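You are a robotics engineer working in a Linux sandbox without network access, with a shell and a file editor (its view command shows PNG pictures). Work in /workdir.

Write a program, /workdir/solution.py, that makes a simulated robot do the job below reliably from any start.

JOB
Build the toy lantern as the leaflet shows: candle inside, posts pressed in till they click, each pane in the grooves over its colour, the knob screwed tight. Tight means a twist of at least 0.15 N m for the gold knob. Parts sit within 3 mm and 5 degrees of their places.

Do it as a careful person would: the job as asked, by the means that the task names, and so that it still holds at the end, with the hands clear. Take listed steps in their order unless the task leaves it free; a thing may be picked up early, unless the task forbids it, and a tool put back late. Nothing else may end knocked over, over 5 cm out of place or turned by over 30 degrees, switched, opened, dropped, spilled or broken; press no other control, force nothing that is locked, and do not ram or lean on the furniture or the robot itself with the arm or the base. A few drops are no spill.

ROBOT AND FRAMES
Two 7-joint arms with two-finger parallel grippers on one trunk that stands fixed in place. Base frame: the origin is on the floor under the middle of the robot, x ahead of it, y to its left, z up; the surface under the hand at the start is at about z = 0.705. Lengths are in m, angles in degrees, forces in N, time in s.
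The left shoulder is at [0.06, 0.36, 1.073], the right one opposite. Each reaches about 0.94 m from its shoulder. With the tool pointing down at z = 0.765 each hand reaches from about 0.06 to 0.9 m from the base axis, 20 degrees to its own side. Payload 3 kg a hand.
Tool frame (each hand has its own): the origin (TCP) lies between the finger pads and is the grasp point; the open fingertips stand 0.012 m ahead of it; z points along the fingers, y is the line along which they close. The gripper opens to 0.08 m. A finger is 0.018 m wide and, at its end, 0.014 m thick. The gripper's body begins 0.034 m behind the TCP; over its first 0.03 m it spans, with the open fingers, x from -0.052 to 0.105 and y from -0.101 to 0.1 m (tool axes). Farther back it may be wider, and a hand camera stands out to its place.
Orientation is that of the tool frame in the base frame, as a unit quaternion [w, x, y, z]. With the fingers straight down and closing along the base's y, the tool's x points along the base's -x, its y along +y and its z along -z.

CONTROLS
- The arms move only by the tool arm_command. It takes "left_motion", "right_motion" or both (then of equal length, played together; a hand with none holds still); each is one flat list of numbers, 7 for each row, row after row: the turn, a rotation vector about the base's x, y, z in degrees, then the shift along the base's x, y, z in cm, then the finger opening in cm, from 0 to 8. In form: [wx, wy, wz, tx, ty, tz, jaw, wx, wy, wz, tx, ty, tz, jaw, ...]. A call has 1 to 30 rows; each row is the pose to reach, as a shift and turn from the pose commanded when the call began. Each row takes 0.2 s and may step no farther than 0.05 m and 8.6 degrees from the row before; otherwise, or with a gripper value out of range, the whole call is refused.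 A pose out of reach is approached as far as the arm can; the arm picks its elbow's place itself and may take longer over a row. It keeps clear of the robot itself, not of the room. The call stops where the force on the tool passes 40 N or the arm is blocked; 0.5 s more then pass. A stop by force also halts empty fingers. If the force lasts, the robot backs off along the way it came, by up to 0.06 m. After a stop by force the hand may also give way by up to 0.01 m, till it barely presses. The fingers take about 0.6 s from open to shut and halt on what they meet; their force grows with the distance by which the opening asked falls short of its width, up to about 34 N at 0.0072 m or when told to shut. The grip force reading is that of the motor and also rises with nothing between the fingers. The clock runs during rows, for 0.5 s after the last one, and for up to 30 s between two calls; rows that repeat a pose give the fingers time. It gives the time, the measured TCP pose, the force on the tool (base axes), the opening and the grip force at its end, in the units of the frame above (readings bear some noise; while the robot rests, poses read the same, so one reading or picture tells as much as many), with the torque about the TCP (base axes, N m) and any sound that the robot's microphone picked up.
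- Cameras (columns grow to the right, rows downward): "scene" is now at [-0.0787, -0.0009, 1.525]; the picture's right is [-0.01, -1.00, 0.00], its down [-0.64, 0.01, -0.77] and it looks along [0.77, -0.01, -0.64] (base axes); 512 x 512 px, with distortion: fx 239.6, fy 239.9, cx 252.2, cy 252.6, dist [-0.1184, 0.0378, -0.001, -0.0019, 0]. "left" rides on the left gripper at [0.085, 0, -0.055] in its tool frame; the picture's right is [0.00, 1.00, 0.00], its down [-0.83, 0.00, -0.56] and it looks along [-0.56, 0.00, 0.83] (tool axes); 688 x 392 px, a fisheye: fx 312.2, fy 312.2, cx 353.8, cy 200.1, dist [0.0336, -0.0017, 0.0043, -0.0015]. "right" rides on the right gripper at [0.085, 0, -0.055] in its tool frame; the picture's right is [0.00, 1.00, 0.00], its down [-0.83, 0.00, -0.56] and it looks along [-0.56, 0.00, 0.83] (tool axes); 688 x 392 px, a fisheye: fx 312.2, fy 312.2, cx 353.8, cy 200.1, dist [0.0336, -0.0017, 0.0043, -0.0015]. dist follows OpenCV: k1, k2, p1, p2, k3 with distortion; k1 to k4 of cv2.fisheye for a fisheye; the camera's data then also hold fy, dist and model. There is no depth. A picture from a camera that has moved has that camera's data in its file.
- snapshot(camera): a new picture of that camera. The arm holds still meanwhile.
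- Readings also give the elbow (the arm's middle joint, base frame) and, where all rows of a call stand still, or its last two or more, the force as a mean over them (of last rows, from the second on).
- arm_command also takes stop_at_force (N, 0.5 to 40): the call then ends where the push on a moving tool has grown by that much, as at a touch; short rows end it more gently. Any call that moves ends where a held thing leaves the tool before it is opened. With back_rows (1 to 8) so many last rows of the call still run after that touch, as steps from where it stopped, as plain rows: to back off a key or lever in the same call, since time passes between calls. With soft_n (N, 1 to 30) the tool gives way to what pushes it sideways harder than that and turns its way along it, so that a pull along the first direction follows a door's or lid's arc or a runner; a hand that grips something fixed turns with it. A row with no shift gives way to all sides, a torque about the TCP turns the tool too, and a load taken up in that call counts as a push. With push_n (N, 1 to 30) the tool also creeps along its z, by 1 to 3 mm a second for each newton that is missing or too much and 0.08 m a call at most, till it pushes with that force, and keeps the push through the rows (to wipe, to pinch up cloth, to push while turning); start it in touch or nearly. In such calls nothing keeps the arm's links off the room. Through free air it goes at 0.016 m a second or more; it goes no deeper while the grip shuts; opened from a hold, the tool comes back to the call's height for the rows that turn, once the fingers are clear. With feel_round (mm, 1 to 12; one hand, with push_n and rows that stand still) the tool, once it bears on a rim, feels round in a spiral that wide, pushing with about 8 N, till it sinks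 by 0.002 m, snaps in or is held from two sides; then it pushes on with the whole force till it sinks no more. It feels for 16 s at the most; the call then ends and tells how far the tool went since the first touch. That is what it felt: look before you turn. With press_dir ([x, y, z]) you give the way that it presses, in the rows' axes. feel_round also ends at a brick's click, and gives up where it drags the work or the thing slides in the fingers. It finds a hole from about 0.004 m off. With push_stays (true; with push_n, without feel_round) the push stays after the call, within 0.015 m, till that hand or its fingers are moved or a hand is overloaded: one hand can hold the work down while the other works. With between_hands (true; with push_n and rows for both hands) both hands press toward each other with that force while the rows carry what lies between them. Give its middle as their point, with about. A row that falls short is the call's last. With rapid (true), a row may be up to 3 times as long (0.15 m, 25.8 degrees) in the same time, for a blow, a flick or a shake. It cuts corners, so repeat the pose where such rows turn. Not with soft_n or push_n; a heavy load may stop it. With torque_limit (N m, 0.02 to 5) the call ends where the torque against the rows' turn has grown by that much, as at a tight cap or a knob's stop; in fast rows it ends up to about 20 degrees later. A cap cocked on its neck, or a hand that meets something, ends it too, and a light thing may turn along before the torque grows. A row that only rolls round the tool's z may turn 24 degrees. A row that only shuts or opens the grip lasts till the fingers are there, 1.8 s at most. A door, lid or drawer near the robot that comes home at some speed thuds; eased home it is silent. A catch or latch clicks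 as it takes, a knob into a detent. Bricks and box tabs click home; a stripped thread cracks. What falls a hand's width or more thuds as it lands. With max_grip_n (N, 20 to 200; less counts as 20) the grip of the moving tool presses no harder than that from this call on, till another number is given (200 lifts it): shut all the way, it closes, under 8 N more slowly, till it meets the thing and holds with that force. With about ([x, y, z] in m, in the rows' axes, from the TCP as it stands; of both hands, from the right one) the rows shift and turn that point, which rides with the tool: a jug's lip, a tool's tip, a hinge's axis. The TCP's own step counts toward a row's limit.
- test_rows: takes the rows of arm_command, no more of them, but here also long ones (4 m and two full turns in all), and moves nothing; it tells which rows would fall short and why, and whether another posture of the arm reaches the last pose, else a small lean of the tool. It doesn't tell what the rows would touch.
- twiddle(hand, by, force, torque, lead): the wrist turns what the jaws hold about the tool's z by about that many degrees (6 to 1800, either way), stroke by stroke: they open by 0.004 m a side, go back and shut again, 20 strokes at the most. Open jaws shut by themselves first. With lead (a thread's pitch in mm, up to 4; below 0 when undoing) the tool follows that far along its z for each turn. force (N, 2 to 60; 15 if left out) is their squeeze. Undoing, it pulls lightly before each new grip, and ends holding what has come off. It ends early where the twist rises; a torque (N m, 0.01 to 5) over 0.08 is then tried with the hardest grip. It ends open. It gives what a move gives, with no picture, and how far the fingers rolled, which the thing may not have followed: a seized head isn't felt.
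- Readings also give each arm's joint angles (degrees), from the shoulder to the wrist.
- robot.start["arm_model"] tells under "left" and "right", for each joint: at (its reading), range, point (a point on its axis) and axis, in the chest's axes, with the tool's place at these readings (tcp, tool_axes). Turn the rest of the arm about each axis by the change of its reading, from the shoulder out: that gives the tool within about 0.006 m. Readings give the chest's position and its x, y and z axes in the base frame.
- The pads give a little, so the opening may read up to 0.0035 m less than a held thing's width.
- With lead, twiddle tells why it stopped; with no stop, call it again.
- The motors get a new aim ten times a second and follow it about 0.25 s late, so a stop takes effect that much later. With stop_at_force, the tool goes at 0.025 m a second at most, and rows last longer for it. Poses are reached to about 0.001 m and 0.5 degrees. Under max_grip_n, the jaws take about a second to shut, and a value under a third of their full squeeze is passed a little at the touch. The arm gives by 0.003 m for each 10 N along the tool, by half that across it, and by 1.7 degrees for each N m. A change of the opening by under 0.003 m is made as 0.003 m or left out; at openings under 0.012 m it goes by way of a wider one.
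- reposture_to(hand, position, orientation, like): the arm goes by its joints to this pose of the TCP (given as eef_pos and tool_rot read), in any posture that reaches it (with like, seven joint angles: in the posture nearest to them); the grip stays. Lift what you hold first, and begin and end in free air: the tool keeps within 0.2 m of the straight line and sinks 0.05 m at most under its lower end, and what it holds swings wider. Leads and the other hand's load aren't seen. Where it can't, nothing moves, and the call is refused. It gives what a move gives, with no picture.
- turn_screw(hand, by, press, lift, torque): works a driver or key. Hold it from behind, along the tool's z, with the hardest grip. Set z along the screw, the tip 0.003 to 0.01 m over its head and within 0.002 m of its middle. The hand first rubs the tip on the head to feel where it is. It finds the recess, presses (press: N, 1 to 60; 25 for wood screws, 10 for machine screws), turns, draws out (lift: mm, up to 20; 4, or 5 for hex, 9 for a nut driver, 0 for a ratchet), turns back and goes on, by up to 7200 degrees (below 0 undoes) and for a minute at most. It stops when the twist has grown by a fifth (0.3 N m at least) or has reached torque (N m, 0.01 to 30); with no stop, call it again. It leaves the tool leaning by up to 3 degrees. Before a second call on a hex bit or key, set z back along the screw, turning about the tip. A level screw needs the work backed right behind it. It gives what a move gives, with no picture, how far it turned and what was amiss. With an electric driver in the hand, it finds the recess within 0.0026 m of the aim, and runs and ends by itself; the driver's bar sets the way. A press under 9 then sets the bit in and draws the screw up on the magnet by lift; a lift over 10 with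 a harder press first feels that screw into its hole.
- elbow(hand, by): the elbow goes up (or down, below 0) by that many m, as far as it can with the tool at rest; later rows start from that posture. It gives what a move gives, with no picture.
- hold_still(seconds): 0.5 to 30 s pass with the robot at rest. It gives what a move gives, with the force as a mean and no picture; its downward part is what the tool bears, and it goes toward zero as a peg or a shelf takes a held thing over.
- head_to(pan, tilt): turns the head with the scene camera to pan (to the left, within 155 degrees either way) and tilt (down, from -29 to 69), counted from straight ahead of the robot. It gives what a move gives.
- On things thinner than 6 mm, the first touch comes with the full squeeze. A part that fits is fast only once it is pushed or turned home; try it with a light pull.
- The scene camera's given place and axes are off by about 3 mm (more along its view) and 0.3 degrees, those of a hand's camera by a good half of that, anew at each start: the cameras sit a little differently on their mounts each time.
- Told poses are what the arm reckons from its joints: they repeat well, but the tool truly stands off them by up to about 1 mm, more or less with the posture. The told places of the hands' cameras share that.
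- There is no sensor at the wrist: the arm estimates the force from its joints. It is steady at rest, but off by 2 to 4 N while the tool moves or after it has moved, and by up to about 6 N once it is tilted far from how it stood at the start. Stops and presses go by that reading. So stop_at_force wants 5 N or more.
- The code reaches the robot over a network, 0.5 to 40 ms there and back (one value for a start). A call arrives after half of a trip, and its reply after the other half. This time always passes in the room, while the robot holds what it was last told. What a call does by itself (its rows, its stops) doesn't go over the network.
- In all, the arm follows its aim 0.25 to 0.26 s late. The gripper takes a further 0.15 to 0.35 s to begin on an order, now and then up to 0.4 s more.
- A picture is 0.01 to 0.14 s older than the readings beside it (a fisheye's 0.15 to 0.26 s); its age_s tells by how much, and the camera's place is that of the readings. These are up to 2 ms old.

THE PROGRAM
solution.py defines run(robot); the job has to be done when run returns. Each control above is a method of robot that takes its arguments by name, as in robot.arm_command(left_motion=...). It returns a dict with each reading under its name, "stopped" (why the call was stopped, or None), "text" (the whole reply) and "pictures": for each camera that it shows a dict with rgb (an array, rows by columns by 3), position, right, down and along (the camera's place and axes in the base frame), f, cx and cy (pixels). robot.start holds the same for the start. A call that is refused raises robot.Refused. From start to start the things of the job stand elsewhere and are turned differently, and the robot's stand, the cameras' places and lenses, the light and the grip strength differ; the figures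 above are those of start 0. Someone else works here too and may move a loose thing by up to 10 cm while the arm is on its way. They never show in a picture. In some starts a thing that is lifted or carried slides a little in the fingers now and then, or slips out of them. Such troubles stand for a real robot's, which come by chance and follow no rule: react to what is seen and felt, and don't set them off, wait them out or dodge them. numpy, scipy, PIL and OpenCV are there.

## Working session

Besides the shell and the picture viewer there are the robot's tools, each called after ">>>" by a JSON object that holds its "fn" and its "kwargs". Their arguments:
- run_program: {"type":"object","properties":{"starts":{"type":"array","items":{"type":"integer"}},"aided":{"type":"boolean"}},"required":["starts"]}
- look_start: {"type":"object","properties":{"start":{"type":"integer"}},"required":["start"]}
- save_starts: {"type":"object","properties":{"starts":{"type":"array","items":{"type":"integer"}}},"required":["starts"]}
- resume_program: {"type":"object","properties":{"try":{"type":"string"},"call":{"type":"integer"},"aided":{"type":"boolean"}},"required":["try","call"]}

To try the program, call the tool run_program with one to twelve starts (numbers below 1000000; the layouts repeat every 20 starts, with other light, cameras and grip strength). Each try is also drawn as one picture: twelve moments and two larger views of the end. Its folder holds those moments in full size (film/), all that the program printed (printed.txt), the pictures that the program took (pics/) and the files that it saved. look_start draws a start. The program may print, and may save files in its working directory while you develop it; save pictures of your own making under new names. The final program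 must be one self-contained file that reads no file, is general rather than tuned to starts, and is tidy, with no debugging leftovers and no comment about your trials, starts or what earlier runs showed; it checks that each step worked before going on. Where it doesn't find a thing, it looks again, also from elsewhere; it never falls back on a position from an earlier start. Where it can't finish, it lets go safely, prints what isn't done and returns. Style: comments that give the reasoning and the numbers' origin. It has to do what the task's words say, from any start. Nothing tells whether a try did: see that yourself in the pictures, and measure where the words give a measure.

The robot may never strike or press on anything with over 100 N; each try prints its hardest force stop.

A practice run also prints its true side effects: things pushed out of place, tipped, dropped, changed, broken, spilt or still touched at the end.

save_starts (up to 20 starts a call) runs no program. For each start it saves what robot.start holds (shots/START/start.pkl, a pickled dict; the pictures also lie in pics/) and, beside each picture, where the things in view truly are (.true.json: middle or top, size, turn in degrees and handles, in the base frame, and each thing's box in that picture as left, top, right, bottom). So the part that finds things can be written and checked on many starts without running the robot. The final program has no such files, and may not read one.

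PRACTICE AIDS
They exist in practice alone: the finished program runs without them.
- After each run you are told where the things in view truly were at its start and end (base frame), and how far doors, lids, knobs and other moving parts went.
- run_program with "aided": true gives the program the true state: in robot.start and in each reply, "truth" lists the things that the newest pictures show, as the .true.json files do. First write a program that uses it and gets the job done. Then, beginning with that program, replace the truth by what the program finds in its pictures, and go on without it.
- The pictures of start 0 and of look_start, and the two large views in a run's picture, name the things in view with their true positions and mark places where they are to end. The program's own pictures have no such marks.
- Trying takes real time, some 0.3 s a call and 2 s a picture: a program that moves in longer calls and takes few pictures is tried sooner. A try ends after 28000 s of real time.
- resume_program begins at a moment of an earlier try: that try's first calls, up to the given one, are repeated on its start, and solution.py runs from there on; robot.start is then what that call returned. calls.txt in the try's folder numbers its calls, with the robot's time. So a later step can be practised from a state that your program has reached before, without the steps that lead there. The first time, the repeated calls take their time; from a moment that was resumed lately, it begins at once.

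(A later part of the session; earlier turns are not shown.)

```bash
cd /workdir && wc -l src/*.py && cat dev/build.sh
```

```text
  413 src/a_geom.py
   93 src/b_parts.py
  310 src/c_hand.py
  347 src/d_scene.py
  604 src/e_job.py
 1767 total
#!/bin/bash
cd /workdir
if [ "$1" = final ]; then cat src/*.py > solution.py; else cat src/*.py dev/hooks.py $1 > solution.py; fi
python3 -m py_compile solution.py
```

```bash
cd /workdir && cat src/b_parts.py
```

```text
# ---------------------------------------------------------------- the parts
# Sizes in mm, measured in calibrated close-up pictures. Each part's origin is the middle of the
# face that it stands on (the base's: of its top face), with z up.

TRAY_Z = TABLE_Z + 5 * MM
BASE_Z = TABLE_Z + 24 * MM
RACK_Z = TABLE_Z + 21 * MM
CORNERS = [(-1, -1), (1, -1), (1, 1), (-1, 1)]


class Kind:
    """A kind of part and how it is handled. Lengths are given in mm.

    period: the turn about z after which it looks the same (0: round); floors: heights that it may
    stand at; grasp: the TCP's height over its origin; width: between the shut fingers; lean: how far
    the tool can lean against it without touching it elsewhere; entry: its height over its seat at
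    which it meets its hole, groove or rod; short: how far over its seat it is let go."""

    def __init__(self, name, shape, period=0, floors=(TABLE_Z, TRAY_Z), grasp=0, width=0, lean=60, entry=0, short=0):
        self.name, self.shape, self.period, self.floors, self.lean = name, shape, period, floors, lean
        self.grasp, self.width, self.entry, self.short = grasp * MM, width * MM, entry * MM, short * MM
        self.points = np.concatenate([piece.points for piece in shape])
        self.top = self.points[:, 2].max()
        self.middle = pose(shape[0].points[:, 2].max() / 2 * UP)
        self.twins = (self,)  # the kinds of the same shape

    def cloud(self):
        """Points throughout its first piece."""
        piece = self.shape[0]
        points = np.random.default_rng(0).uniform(piece.points.min(axis=0), piece.points.max(axis=0), (1000, 3))
        return points[piece.distance(points) < 0]


BASE = Kind("base", [piece for s in (-1, 1) for piece in (box("red", (-30, 30), (s * 31, s * 53), (0, 0.01)),
                                                          box("yellow", (s * 31, s * 53), (-30, 30), (0, 0.01)))]
            + [box(None, (-60, 60), (-60, 60), (-24, -3)), lathe(None, (22.5, 0), (22.5, 6))],
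            period=180, floors=(BASE_Z,))
CANDLE = Kind("candle", [lathe("white", (18, 0), (18, 28.5), (16.7, 29.7)),
                         lathe("yellow", (2.5, 30), (4.6, 35), (0.5, 48))], grasp=22, width=35.5, entry=6)
POST = Kind("post", [box("black", (-8.8, 8.8), (-8.8, 8.8), (0.2, 99.8)), lathe(None, (3.5, 100), (3.5, 108)),
                     box(None, (-4.5, 4.5), (-4.5, 4.5), (-12, 0))],
            period=90, floors=(RACK_Z,), grasp=82, width=18, lean=45, entry=12)
RED_PANE, YELLOW_PANE = (Kind(colour + " pane", [box("pane", (-36.5, 36.5), (-2, 2), (0, 98))], period=180,
                              floors=(TRAY_Z,), grasp=80, width=4, lean=30, entry=100)
                         for colour in ("red", "yellow"))
ROOF = Kind("square roof", [Piece("red", [(a * r, b * r, z) for a, b in CORNERS for r, z in ((62, 0), (62, 10), (15, 30))]),
                            lathe("red", (15, 30), (15, 42)), lathe(None, (4, 42), (4, 97))],
            period=90, grasp=70, width=8, lean=30, entry=8)
# The rod's tip would meet the gripper before the bead is home: it slides the last 8 mm by itself.
BEAD = Kind("bead", [lathe("green", (12, 0), (14, 2), (14, 14), (12, 16))], grasp=16, width=27, entry=55, short=8)
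ROUND_ROOF = Kind("round roof", [lathe("red", (38, 3), (12, 18)), lathe("red", (12, 18), (12, 28))],
                  grasp=32, width=23, lean=45, entry=39)
KNOB = Kind("knob", [lathe("yellow", (13.8, 0), (13.8, 14), (11, 19), (7.5, 21.5), (3, 23))],
            grasp=14, width=27.5, entry=11)
PANES = RED_PANE.twins = YELLOW_PANE.twins = (RED_PANE, YELLOW_PANE)


def seat(x, y, z, yaw=0):
    return pose(np.array([x, y, z]) * MM, turn(z=yaw))


# The leaflet's steps in its order, each with the part's place on the base. The base's red fields
# lie at its y = 42 and -42 mm, the yellow ones at its x.
STEPS = [(CANDLE, seat(0, 0, 0)),
         *[(POST, seat(42 * a, 42 * b, 0)) for a, b in CORNERS],
         (RED_PANE, seat(0, 42, 0)), (RED_PANE, seat(0, -42, 0)),
         (YELLOW_PANE, seat(42, 0, 0, 90)), (YELLOW_PANE, seat(-42, 0, 0, 90)),
         (ROOF, seat(0, 0, 100)), (BEAD, seat(0, 0, 142)), (ROUND_ROOF, seat(0, 0, 158)), (KNOB, seat(0, 0, 186))]


def tray(middle):
    """The rim of a tray (300 x 270 mm, 17 mm high) round this middle."""
    x, y = middle
    return [box(None, (x + s * 130, x + s * 135), (y - 150, y + 150), (0, 17)) for s in (-1, 1)] + \
           [box(None, (x - 135, x + 135), (y + s * 145, y + s * 150), (0, 17)) for s in (-1, 1)]


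# Each tray with its rack, from the middle of the row of parts that stands in it.
POST_TRAY = tray((-60, 0)) + [box(None, (-20, 20), (-118, 118), (0, 20))]
PANE_TRAY = tray((0, -80)) + [box(None, (x - 8, x + 8), (-32, 32), (0, 23)) for x in (-90, -30, 30, 90)]
# The leaflet, 420 mm wide, leans back on its stand by 28 degrees; from the middle of its lower edge.
LEAFLET = [Piece("white", [(x + 0.53 * z, y, z) for x in (0, 2) for y in (-210, 210) for z in (0, 265)])]


def moved(shape, place):
    """The shape's pieces, set at this pose."""
    return [Piece(piece.colour, carry(place, piece.points) / MM) for piece in shape]


def placed(shape, place):
    return [(piece, place) for piece in shape]
```

```bash
cd /workdir && sed -n 1,330p src/e_job.py
```

```text
# ---------------------------------------------------------------- the job

SURVEY = ((0.46, 0.12), (0.66, 0.12), (0.66, 0.42), (0.46, 0.42))  # mirrored for the right hand
SURVEY_Z = 1.02  # over the leaflet, the tallest thing within reach
PITCH, TURNS = 1.25 * MM, 6  # the knob's thread: 7.5 mm from where it takes to the seat
TIGHT = 0.15  # N m, as the job asks
SCREW_GRASP = 16 * MM  # high on the knob: fingertips that slide down past its lower edge can catch there
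SETTLE = 3  # rows at rest before a picture, which is up to 0.26 s older than the readings
HAND_OVER = 400  # the trouble of passing a part from hand to hand: as much as a lean of 35 degrees
LOW_ELBOW = 1.10  # at about shoulder height the elbow has swung far out, and goes on to sink to the table
SLIDE = 31 * MM  # room kept under a carried part, which may slide down the pads this far before it drops


class Job:
    def __init__(self, robot):
        self.hands = [Hand(robot, "left"), Hand(robot, "right")]
        self.scene = Scene()
        self.turned = 0  # how far the knob has run down its thread, in degrees
        # A push keeps the light lantern from turning along with the knob (each newton is good for
        # 0.02 N m) but takes from the pads' hold on it, so each try at tightening has another.
        self.pushes = itertools.cycle((12, 9.5, 14))

    # ------------------------------------------------------------ getting about

    def cruise(self, hand, tool):
        """The TCP's height at which the hand, turned like this, and its part clear everything."""
        depth = 18 * MM - (hand_points(0.08, 0.08) @ tool[2, :3]).min()
        if hand.holds:
            points = carry(hand.grip, hand.holds.kind.points)
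            depth = max(depth, SLIDE + 5 * MM - (points @ tool[2, :3]).min())
        return self.scene.top() + depth

    def fly(self, hand, target, rest=0):
        """Up, across and down, if the arm can. Tells whether it got there."""
        z = max(self.cruise(hand, hand.now), self.cruise(hand, target))
        corners = [at_height(each, z) for each in (hand.now, target) if each[2, 3] < z - MM]
        return hand.reaches(*corners, target) and hand.go(*corners, target, rest=rest)

    def park(self, hand, aside=0.42, height=SURVEY_Z):
        """Take the hand to its own side. An arm that is stuck, or whose elbow has sagged, goes by its joints."""
        spot = tool_at([0.46, aside * hand.side, height], 0, 15)
        if not self.fly(hand, spot) or hand.elbow[2] < LOW_ELBOW:
            hand.go(at_height(hand.now, height))
            hand.reposture(spot)
        return alike(hand.now, spot, 0.02)

    def travel(self, hand, target, rest=SETTLE):
        """Fly to the target with the other hand out of the way."""
        other = self.hands[hand is self.hands[0]]
        aside = max(0.42, target[1, 3] * other.side + 0.32)
        clear = other.holds or (other.now[1, 3] * other.side > aside - 0.04 and other.now[2, 3] > SURVEY_Z - 0.03)
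        if not clear and not self.park(other, aside):
            raise FellShort(other)
        if hand.elbow[2] > LOW_ELBOW and self.fly(hand, target, rest):
            return
        if not (self.park(hand) and self.fly(hand, target, rest)):  # the way may be open from there
            hand.avoid(target)
            raise FellShort(hand)

    # ------------------------------------------------------------ looking

    def pictures(self, hand, tools):
        """A view from each of these poses that the hand can reach."""
        views = []
        for tool in tools:
            with contextlib.suppress(FellShort):
                self.travel(hand, tool)
                views.append(hand.look())
        return views

    def survey(self, attempt=0):
        """Pictures of the whole table by every empty hand, as (hand, view), each attempt from other places."""
        ahead, aside = ((0, 0), (-0.04, -0.16), (0.06, -0.08))[attempt % 3]
        views = []
        for hand in sorted(self.hands[::-1], key=lambda each: not each.holds):
            if hand.holds:
                self.park(hand)
            else:
                hand.jaw = 0.08
                tools = [tool_at([x + ahead, (y + aside) * hand.side, SURVEY_Z], 0, 15) for x, y in SURVEY]
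                views += [(hand, view) for view in self.pictures(hand, tools)]
        return views

    def find_lantern(self):
        """Survey the table, from other places if need be, till the lantern is found."""
        for attempt in range(3):
            views = self.survey(attempt)
            if self.scene.find_lantern([view for _, view in views]):
                return views
        raise GiveUp("the lantern's base is not to be seen")

    def look_again(self, attempt=0):
        views = [view for _, view in self.survey(attempt)]
        self.scene.find_lantern(views)
        self.scene.find_parts(views)

    def begin(self):
        """Find the base, measure on it how each camera sits, then find the parts."""
        views = self.find_lantern()
        for hand in self.hands[::-1]:
            for _ in range(3):
                close = self.pictures(hand, [tool_at(self.scene.base[:3, 3] + 0.14 * UP, yaw * hand.side)
                                             for yaw in (0, 45, -45)])
                base, share = calibrate(hand, close, self.scene.base) if len(close) > 1 else (None, 0)
                if share > 0.7:
                    self.scene.base = base
                    break
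                hand.mount = np.zeros(6)
                views = self.find_lantern()
            else:
                raise GiveUp("the cameras could not be checked on the base")
        for hand, view in views:
            view.set_mount(hand.mount)
        views = [view for _, view in views]
        for attempt in (1, 2, None):
            if self.scene.find_parts(views) or attempt is None:
                break
            views += [view for _, view in self.survey(attempt)]
        self.scene.find_leaflet(views)
        self.scene.remember(views)

    def see_lantern(self, view, shape, shift, others=()):
        """Update the lantern's pose from a picture. Tells whether it is there."""
        scene = self.scene
        guess = pose([*scene.base[:2, 3], BASE_Z], turn(z=yaw_of(scene.base)))
        base, share = fit(shape, guess, [view], (shift, shift, 1, 0.1, 0.1, shift / 2),
                          (12, 6, 3, 2) if shift > 2 else (4, 2), others)
        if share > 0.45:  # it stands on the table: a fit that rises further has followed a roof that is off its pins
            scene.base = at_height(base, min(base[2, 3], BASE_Z + 1.5 * MM))
        return share > 0.45

    def see_grip(self, hand, view):
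        """Check how the part lies in the fingers, held upright: its weight may have drawn it down the pads."""
        part, others = hand.holds.part, self.scene.near(hand.now)
        frame = pose(view.tool[:3, 3], turn(z=hand.yaw(view.tool)))  # y along the closing line, z up
        shape = moved(part.kind.shape, inverse(frame) @ view.tool @ hand.grip)
        if part.kind in PANES:  # seen edge on, it shows only how it leans sideways
            found, _ = fit(shape, frame, [view], (0.3, 0.2, 0.4, 0.3, 0.2, 0.5), (4, 2), others)
        else:
            spread = np.array([1.2, 0.4, 1, 0.3, 0.5, part.kind.period > 0])
            found, share = fit(shape, frame, [view], spread, (6, 3, 2), others)
            spread += [0, 0, 5, 0, 0, 0] if part.upright() else [3, 0, 5, 0, 5, 0]  # one that lay was carried askew
            slid, slid_share = fit(shape, frame, [view], spread, (24, 12, 6, 3, 2), others)
            if slid_share > share + 0.04:
                found = slid
        hand.grip = inverse(view.tool) @ found @ inverse(frame) @ view.tool @ hand.grip

    # ------------------------------------------------------------ picking

    def fetch(self, kind, place):
        """Take a part of this kind out of its rack or off the table, and return the hand that holds it."""
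        misses = 0
        for attempt in range(12):
            parts = [part for part in self.scene.loose if part.kind is kind]
            hand, grasp = self.choose_grasp(parts, place)
            planned = grasp and grasp.tool()
            with contextlib.suppress(FellShort):  # the next choice avoids that pose
                if parts and (not grasp or misses == 2):
                    print(f"There is no room to grip the {kind.name}: it is drawn clear.")
                    misses = 0
                    self.drag_clear(parts[attempt % len(parts)], place)
                elif grasp and self.sight(hand, grasp):
                    if not alike(planned, grasp.tool(), 12 * MM, 10) or \
                            trouble(hand, grasp.tool(), grasp, self.scene.relief(grasp.part)) >= TOO_MUCH:
                        continue  # it stands otherwise than it seemed to from afar
                    if not self.grip(hand, grasp):
                        misses += 1
                    elif holder := self.lift(hand, place):
                        return holder
                print(f"Looking for the {kind.name} again.")
                self.look_again(attempt)
        raise GiveUp(f"no {kind.name} could be found and picked up")

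    def lift(self, hand, place):
        """Raise the part just gripped. Returns the hand that then holds it upright, or None if it was put back."""
        self.scene.loose.remove(hand.holds.part)
        hand.rise(24 * MM)
        holder = self.hand_on(hand, place) if hand.holds.handed_on else hand
        if not holder:
            self.put_back(hand)
        return holder

    def drag_clear(self, part, place):
        """Press on a part that the fingers can't get round, and draw it to where they can."""
        scene = self.scene
        relief = scene.relief(part)
        presses = [Press(part, yaw) for yaw in range(0, 360, 30)]
        cost, hand, press = min(((trouble(hand, press.tool(), press, relief) + hand.intruding(press.tool()), hand, press)
                                 for hand in self.hands for press in presses), key=lambda each: each[0])
        if cost >= TOO_MUCH or not self.sight(hand, press):
            return
        scene.loose.remove(part)
        points = np.concatenate([carry(part.place, part.kind.cloud()) + 3 * MM * UP, carry(press.tool(), hand_points(0, 0))])
        # Between the trays' corners there is surely table; beyond them may be its edge, or the toys.
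        spot = press.tool()[:2, 3]
        known = np.array([spot, *(corner[:2] for piece, at in sum(scene.trays.values(), []) for corner in carry(at, piece.points))])
        ends = [Part(part.kind, shifted(part.place, way)) for way in relief.open_ways(points)
                if np.all((known.min(axis=0) - MM < spot + way[:2]) & (spot + way[:2] < known.max(axis=0) + MM))]
        if ends:
            _, grasp = self.choose_grasp(ends, place)
            end, start = grasp.part if grasp else ends[len(ends) // 2], hand.now[2, 3]
            hand.sink(shifted(press.tool(), -5 * MM * UP))
            hand.drag((end.place - part.place)[:3, 3])
            hand.go(at_height(hand.now, start), step=8 * MM)

    def choose_seat(self, hand, grasp, grip, place, relief):
        """Of the part's turns that look alike in its place, the one easiest for the hand, after its trouble."""
        kind = grasp.kind
        liked = hand.middle + 110 if kind is KNOB else None  # with room for a first stroke
        seats = [place @ pose(rotation=turn(z=yaw)) for yaw in range(0, 360, kind.period or 15)]
        tools = [shifted(self.scene.base @ each @ inverse(grip), kind.short * UP) for each in seats]
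        return min(((trouble(hand, tool, grasp, relief, liked), each) for tool, each in zip(tools, seats)),
                   key=lambda each: each[0])

    def choose_grasp(self, parts, place):
        """The empty hand and its grasp on one of the parts that are easiest, both where that is and where it goes.

        Both are None if there is no room for the fingers round any of the parts."""
        at_lantern, seat_trouble = self.scene.relief(), {}
        busy = [(box(None, *each), hand.now) for hand in self.hands if hand.holds for each in hand_boxes(hand.width, hand.width)]
        choices = [(TOO_MUCH, None, None)]
        for part in parts:
            relief = self.scene.relief(part, busy)
            for hand, grasp in itertools.product([hand for hand in self.hands if not hand.holds], part.grasps()):
                tool, key = grasp.tool(), (hand, part.upright(), grasp.lean, grasp.height)
                if key not in seat_trouble:
                    seat_trouble[key] = HAND_OVER if grasp.handed_on else \
                        self.choose_seat(hand, grasp, inverse(tool) @ part.place, place, at_lantern)[0]
                choices.append((trouble(hand, tool, grasp, relief) + hand.intruding(tool) + seat_trouble[key]
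                                + HAND_OVER * grasp.shallow, hand, grasp))
        return min(choices, key=lambda each: each[0])[1:]

    def sight(self, hand, grasp):
        """Look at the part from aside, then from just over it till two looks agree. False if it is gone."""
        part, kind, tool = grasp.part, grasp.kind, grasp.tool()
        hand.jaw = grasp.opening
        if not (kind is POST and part.upright()):  # a standing post shows its turn best face on
            tool = pose(tool[:3, 3], turn(z=np.copysign(35, hand.middle - hand.yaw(tool))) @ tool[:3, :3])
        self.travel(hand, hand.eased(backed(tool, self.cruise(hand, tool) + 15 * MM)))
        views = []
        for _ in range(4):
            before, others = part.place, self.scene.near(part.place, but=part)
            views = [*views[-1:], hand.look()]
            found, _ = refine(kind, before, views, others)
            if fit(kind.shape, found, views[-1:], slack(kind, 0.7, 1, on_floor(kind, found)), (3, 2), others)[1] < 0.5:
                return False
            part.place = found
            if len(views) > 1 and alike(before, found, 5.5 * MM, 6):
                return True
            over = drawn(grasp.tool(), part.heights().max() + 27 * MM)  # fingertips clear of it
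            above = at_height(over, max(hand.now[2, 3], over[2, 3]))
            if not (hand.reaches(above, over, grasp.tool()) and hand.go(above) and hand.sink(over, 12, rest=SETTLE)):
                hand.avoid(over)
                raise FellShort(hand)
        return False

    def grip(self, hand, grasp):
        """Sink onto the part under the hand and shut the fingers. False if they miss it."""
        tool, start = grasp.tool(), hand.now[2, 3]
        hand.go(drawn(tool, start - 5 * MM), rest=1)
        # With little to take hold of, the fingers go on till they touch the table or a rim.
        hand.sink(drawn(tool, tool[2, 3] - 5 * MM * (grasp.by_edges or grasp.shallow)), 8, rest=1)
        if hand.now[2, 3] < tool[2, 3] + 3 * MM:
            hand.set_jaw(0)
        if hand.jaw > 0 or abs(hand.width - grasp.width) > 3 * MM:
            hand.set_jaw(grasp.opening)
            hand.go(drawn(hand.now, start), step=0.01)
            hand.avoid(tool, 0.01)
            return False
        # The pads centre the part between them and turn its flats their way.
        held = inverse(hand.now) @ grasp.part.place
        nominal = inverse(tool) @ grasp.part.place
        swing = turn_of(held[:3, :3] @ nominal[:3, :3].T)[1]
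        slide = (held @ inverse(nominal))[:3, 3] * [1, 0, 1]
        hand.holds, hand.grip = grasp, pose(slide, turn(y=swing)) @ nominal
        return True

    def hand_on(self, giver, place):
        """Hold a toppled part upright before the robot, and take it from above with the other hand.

        Returns that hand, or None if it didn't get the part."""
        kind, toppled = giver.holds.kind, giver.holds.part
        if giver.grip[0, 2] > 0:  # a pane's end that is nearer the camera becomes its foot
            giver.grip, toppled.place = upended(kind, giver.grip), upended(kind, toppled.place)
        level = pose([0.55, 0, 0], giver.grip[:3, :3].T)  # both arms reach there with room at their joints
        level = pose(level[:3, 3], turn(z=-110 * giver.side - giver.yaw(level)) @ level[:3, :3])
        with contextlib.suppress(FellShort):
            self.travel(giver, at_height(level, self.cruise(giver, level)))
            part = Part(kind, giver.now @ giver.grip)
            taker, grasp = self.choose_grasp([part], place)
            if not grasp:
                return None
            taker.jaw = grasp.opening
            over = at_height(grasp.tool(), part.heights().max() + 32 * MM)
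            aside = pose(over[:3, 3] + 30 * MM * UP, turn(z=-30 * taker.side * (kind in PANES)) @ over[:3, :3])
            self.park(taker, height=aside[2, 3])
            views = self.pictures(taker, [aside, over])
            # The giver's pads hold it square, but it may have swung or slid between them.
            closing = np.abs(giver.grip[1, :3])
            part.place, share = fit(kind.shape, part.place, views, (*(3 - 2 * closing), *(0.3 + 2.7 * closing)),
                                    others=placed(fingers(giver.width), giver.now))
            if len(views) == 2 and share > 0.4 and self.grip(taker, grasp):
                opening, giver.holds = giver.holds.opening, None
                giver.set_jaw(opening)
                giver.go(giver.now @ pose(-0.08 * UP), step=0.02)
                spot = (toppled.place @ kind.middle)[:2, 3]  # free now, should it have to be put back
                part.place = pose([*spot, TABLE_Z - kind.points[:, 2].min()], part.place[:3, :3])
                return taker
            taker.rise(0.06)
        return None

    def put_back(self, hand):
        """Set the part down where it was taken, so that it stands straight again."""
        part = hand.holds.part
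        print(f"The {part.kind.name} is put back.")
        tool = part.place @ inverse(hand.grip)
        self.travel(hand, shifted(tool, (SLIDE + 20 * MM) * UP))
        hand.sink(shifted(tool, -2 * MM * UP), 8)
        self.let_go(hand)
        self.scene.loose.append(part)

    def let_go(self, hand):
        """Open in two steps, so as not to flick the part, and draw the fingers off it."""
        grasp, hand.holds = hand.holds, None
        hand.set_jaw(min(hand.width + 5 * MM, 0.08))
        hand.set_jaw(grasp.opening)
        hand.rise(max(grasp.kind.top - grasp.kind.grasp, 0) + 22 * MM, rest=SETTLE)
```

```bash
cd /workdir && sed -n 331,610p src/e_job.py
```

```text
    # ------------------------------------------------------------ putting in

    def aim(self, hand, place):
        """Bring the part over its seat, measuring the lantern and the grip on the way.

        Returns the tool's pose with the part seated, or None if it can't get there as it is held."""
        kind, scene = hand.holds.kind, self.scene
        broad = kind is ROOF  # it hides what lies under it, so it is held aside at first
        for _ in range(5):
            cost, chosen = self.choose_seat(hand, hand.holds, hand.grip, place, scene.relief())
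            if cost == np.inf:
                break

            def seated():
                return scene.base @ chosen @ inverse(hand.grip)

            high = backed(seated(), self.cruise(hand, seated()))
            aside = high[:3, 1] * np.sign(-high[:3, 1] @ hand.outward(high))
            views = self.pictures(hand, [hand.eased(shifted(high, 0.16 * broad * aside))])
            if not views:
                hand.avoid(high)
                continue
            self.see_grip(hand, views[0])
            if not self.see_lantern(views[0], scene.lantern, 6, hand.load()):
                self.find_lantern()
                continue
            hover = shifted(seated(), (kind.entry + SLIDE) * UP)
            above = at_height(hover, max(hover[2, 3], hand.now[2, 3]))
            if not (hand.reaches(above, seated()) and hand.go(above, hover, rest=SETTLE)):
                hand.avoid(hover)
                continue
            view = hand.look()
            self.see_grip(hand, view)
            if broad or self.see_lantern(view, scene.lantern, 2, hand.load()):
                return seated()
        return None

    def enter(self, hand, seated):
        """Start the part into its hole or grooves or onto the rod, feeling for it if it is blocked."""
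        kind, rim = hand.holds.kind, seated[2, 3] + hand.holds.kind.entry
        hand.clicked, self.turned = False, 0
        over = at_height(seated, rim + 2.5 * MM)
        # The joints settle up to 0.5 mm off, so the aim is mended just over the rim.
        free = hand.sink(over, 8, rest=2) and (apart(hand.now, over) < 0.4 * MM or hand.sink(over, rest=2))
        if free:
            hand.sink(at_height(seated, rim - min(kind.entry + 3 * MM, 14 * MM)))
        touch = hand.now[2, 3]
        if touch > rim + 6 * MM:  # it has slid in the fingers, and feeling round would only twist it there
            return False
        entered = rim - (2 if kind is KNOB else 3) * MM  # the knob's thread stops it 3.5 mm down the rod
        if touch > entered and not hand.clicked:
            hand.play([hand.now] * 3, push_n=8, feel_round=3)
        return hand.clicked or hand.now[2, 3] <= max(entered, touch - 2.8 * MM)

    def press_home(self, hand, seated):
        """Take a part that has entered the rest of the way down. Tells whether it may be let go."""
        kind = hand.holds.kind
        if kind is KNOB:
            self.start_thread(hand, seated)
            return True
        end = seated[2, 3] + (kind.short or -3 * MM)
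        if hand.now[2, 3] > end + 5 * MM and not hand.clicked:
            hand.sink(at_height(hand.now, end), 8)
        if kind is POST:
            for force in (12, 20, 30, 38):
                if not hand.clicked:
                    hand.play([hand.now] * 8, push_n=force)
            return hand.clicked
        if hand.now[2, 3] > end + 5 * MM:
            hand.play([hand.now] * 10, push_n=10)
        return kind not in PANES or hand.now[2, 3] < end + kind.entry / 2  # else it may have missed a groove

    def holds_fast(self, hand, seated):
        """Draw the part back by 6 mm. If the lantern comes along with a post, or the roof with the knob,
        the part is in after all and is set down again."""
        kind, scene = hand.holds.kind, self.scene
        if kind is KNOB:
            self.start_thread(hand, seated)
        start = hand.now
        hand.unload()
        hand.go(shifted(start, 6 * MM * UP), step=4 * MM, rest=SETTLE)
        if kind not in (POST, KNOB):
            return False
        shape = scene.lantern if kind is POST else moved(ROOF.shape, seat(0, 0, 100))
        found, share = fit(shape, shifted(scene.base, 3 * MM * UP), [hand.look()], (2, 2, 4, 1, 1, 15), others=hand.load())
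        if (found @ inverse(scene.base) @ start)[2, 3] - start[2, 3] < 3 * MM and share > 0.4:
            return False
        hand.sink(shifted(start, -2 * MM * UP))
        return True

    def put_in(self, hand, place):
        """Two tries at getting the part home. If it won't go, it is put back to be taken anew."""
        for _ in range(2):
            seated = self.aim(hand, place)
            if seated is None:
                hand.avoid(hand.holds.tool(), 0.01)
                break
            if (self.enter(hand, seated) and self.press_home(hand, seated)) or self.holds_fast(hand, seated):
                return True
        self.put_back(hand)
        return False

    def take_again(self, kind, place):
        """Grip, with the tool upright, a part that stands at this place in the lantern but isn't home."""
        scene = self.scene
        part, relief = Part(kind, scene.base @ place), scene.relief()
        hand, grasp = min(((hand, grasp) for hand in self.hands for grasp in part.grasps() if grasp.lean == 0),
                          key=lambda each: trouble(each[0], each[1].tool(), each[1], relief))
        hand.jaw = grasp.opening
        self.travel(hand, at_height(grasp.tool(), part.heights().max() + 32 * MM))
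        self.see_lantern(hand.look(), scene.lantern + moved(kind.shape, place), 3)
        part.place = scene.base @ place
        if not self.grip(hand, grasp):
            raise Slipped(hand)
        return hand

    # ------------------------------------------------------------ the knob

    def start_thread(self, hand, seated):
        """Centre the knob on the rod and give it a first 40 degrees."""
        hand.go(at_height(seated, hand.now[2, 3]), push_n=6)
        self.turned -= hand.roll(-40, 8, push_n=6)

    def screw(self, hand):
        """Run the knob down its thread in strokes of the wrist, and tighten it. Tells whether it is tight."""
        seated = np.array([*hand.now[:2, 3], BASE_Z + STEPS[-1][1][2, 3] + SCREW_GRASP])
        hand.twists.clear()  # their zero drifts with the arm's posture
        while (free := TURNS * 360 - 25 - self.turned) > 5:
            if hand.stroke() < 35:
                self.regrip(hand, seated)
            self.turned += max(-hand.roll(-min(hand.stroke(), free), push_n=6), 5)
        while len(hand.twists) < 30:  # too few to tell that zero
            self.regrip(hand, seated)
        tight = self.tighten(hand, seated, np.median(hand.twists), next(self.pushes))
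        hand.play([pose(hand.now[:3, 3], turn(z=3) @ hand.now[:3, :3])] * 6, push_n=6)  # take the strain off
        hand.unload()
        return tight

    def regrip(self, hand, seated):
        """Open, turn the wrist back as far as it goes and take the knob again."""
        middle = seated + max(TURNS - self.turned / 360, 0) * PITCH * UP
        hand.unload()
        knob, hand.holds = hand.holds, None
        hand.set_jaw(knob.opening)
        hand.go(tool_at(middle + 3 * MM * UP, hand.yaw(hand.now)))
        hand.roll(hand.middle + SWING - hand.yaw(hand.now))
        hand.go(tool_at(middle, hand.middle + SWING))
        hand.holds = knob
        hand.set_jaw(0)

    def tighten(self, hand, seated, zero, push):
        """Turn on in steps of 15 degrees till the knob resists, then of 2. Tells whether it held against TIGHT.

        Each move shifts the twist's reading by chance, by some 0.085 N m, so the mean of eight or more
        must pass TIGHT by twice its own scatter. After 30 small steps the pads or the lantern are only
        slipping, which would walk the knob out of the fingers."""
        twists = []
        while self.turned < (TURNS + 2.5) * 360 and len(twists) < 30:
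            if hand.now[2, 3] < seated[2] - 2 * MM or (hand.stroke() < 80 and not twists):  # the pads have slid down
                if twists:
                    break
                self.regrip(hand, seated)
            step = 2 if twists else 15
            hand.play([pose(hand.now[:3, 3], turn(z=-step * share) @ hand.now[:3, :3]) for share in (0.5, 1, 1)], push_n=push)
            self.turned += step
            twists.append(hand.twists[-1] - zero)
            if np.mean(twists) < 0.6 * TIGHT:  # it still runs freely
                twists = []
            if self.turned > TURNS * 360 + 35 and \
                    any(np.mean(twists[-n:]) > TIGHT + 2 * 0.085 / n ** 0.5 for n in range(8, len(twists) + 1)):
                return True
        return False

    # ------------------------------------------------------------ checking

    def inspect(self, hand, kind, place):
        """How high the part stands over its seat, or None if it isn't there, seen from up to three sides."""
        scene = self.scene
        seat_now = scene.base @ place
        x, y = (seat_now - scene.base)[:2, 3]
        # A pane has been seen edge on so far: it is looked at from across the lantern.
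        yaws = np.degrees(np.arctan2(y, x)) + np.array([-40, 40]) if kind in PANES else hand.middle + np.array([0, 90])
        height = max(seat_now[2, 3] + kind.top + 42 * MM, self.cruise(hand, tool_at(UP, 0)))
        liked = (hand.yaw(hand.now) + hand.middle) / 2
        tools = sorted((tool_at([*seat_now[:2, 3], height], yaw) for yaw in yaws), key=lambda each: abs(hand.yaw(each) - liked))
        for tool in [None] * bool(kind not in PANES and apart(hand.now, seat_now) < 30 * MM) + tools:
            for view in [hand.look()] if tool is None else self.pictures(hand, [tool]):
                self.see_lantern(view, scene.lantern + moved(kind.shape, place), 3)
                want, fits = scene.base @ place, []
                for gap in np.arange(0, kind.entry + MM, 7 * MM):
                    if not fits or fits[0][1] < 0.8:
                        fits.append(fit(kind.shape, shifted(want, gap * UP), [view], (0.5, 0.5, 3, 0.3, 0.3, 0.3),
                                        others=scene.near(want)))
                found, share = max(fits, key=lambda each: each[1] + 0.1 * (each is fits[0]))
                if share > 0.5 and apart(found, want) < 3 * MM:
                    return found[2, 3] - want[2, 3]
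        return 0.0 if kind is POST and hand.clicked else None  # the click tells enough

    def trace(self, hand, kind, place):
        """How high the part that the hand let go or lost stands over its seat, or None if it is elsewhere."""
        scene = self.scene
        near = apart(hand.now, scene.base @ place) < 30 * MM  # else it can't have dropped into its place
        gap = self.inspect(hand, kind, place) if near else None
        if gap is None:
            print(f"The {kind.name} is not seen in its place: looking for it.")
            self.look_again()
            if near and scene.lacks(kind):  # it may be the lantern that has shifted
                gap = self.inspect(hand, kind, place)
        return gap

    def work_on(self, hand, place, gap, spiral):
        """Press or screw on a part that was taken again so high over its seat. Tells whether that ended well."""
        if hand.holds.kind is KNOB:
            self.turned = min(self.turned, (TURNS + 1.5 - gap / PITCH) * 360)  # the gap is known to 1.5 turns
            return self.screw(hand)
        hand.clicked = False
        hand.play([hand.now] * 3, push_n=10, feel_round=spiral)
        self.press_home(hand, self.scene.base @ place @ inverse(hand.grip))
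        hand.unload()
        return True

    def build_in(self, kind, place):
        """Fetch a part of this kind, put it into its place and work on it, till it is seen to sit there."""
        gap, spirals = None, [3, 6, 9]
        for _ in range(9):
            try:
                if gap is None:
                    hand = self.fetch(kind, place)
                    if not self.put_in(hand, place):
                        continue
                    # A leaning hand can't screw: it lets go, and the knob is taken again.
                    done = kind is not KNOB or (tilt_of(hand.now) > 178 and self.screw(hand))
                else:
                    hand = self.take_again(kind, shifted(place, max(gap, 0) * UP))
                    done = self.work_on(hand, place, gap, spirals.pop(0))
                self.let_go(hand)
            except Slipped as slip:
                print(f"The {kind.name} slipped out of the fingers.")
                hand, done = slip.args[0], kind not in (POST, KNOB)
                hand.clicked = False
                hand.set_jaw(min(kind.width + 18 * MM, 0.08))
            gap = self.trace(hand, kind, place)
            if gap is not None and done and gap < 2.5 * MM:
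                self.scene.add(kind, place)
                return
            if gap is not None and (not spirals or (kind is KNOB and done)):
                break
        if gap is None:
            raise GiveUp(f"the {kind.name} doesn't stay in the fingers or won't go into its place")
        raise GiveUp(f"the {kind.name} is in its place, but " + ("won't go home" if done else "doesn't prove tight"))

    def build(self):
        self.begin()
        while self.scene.todo:
            self.build_in(*self.scene.next_step())

    def clear_away(self):
        """Put down what is still held, and take both hands away."""
        for hand in self.hands:
            with contextlib.suppress(FellShort, Slipped):
                if hand.holds:
                    self.put_back(hand)
            self.park(hand)


def run(robot):
    job = Job(robot)
    try:
        job.build()
        print("The lantern is built and its knob is tight.")
    except (GiveUp, robot.Refused) as reason:
        missing = ", ".join(kind.name for kind, _ in job.scene.todo)
        print(f"Not finished: {reason}. Not built in: {missing}.")
    job.clear_away()
```

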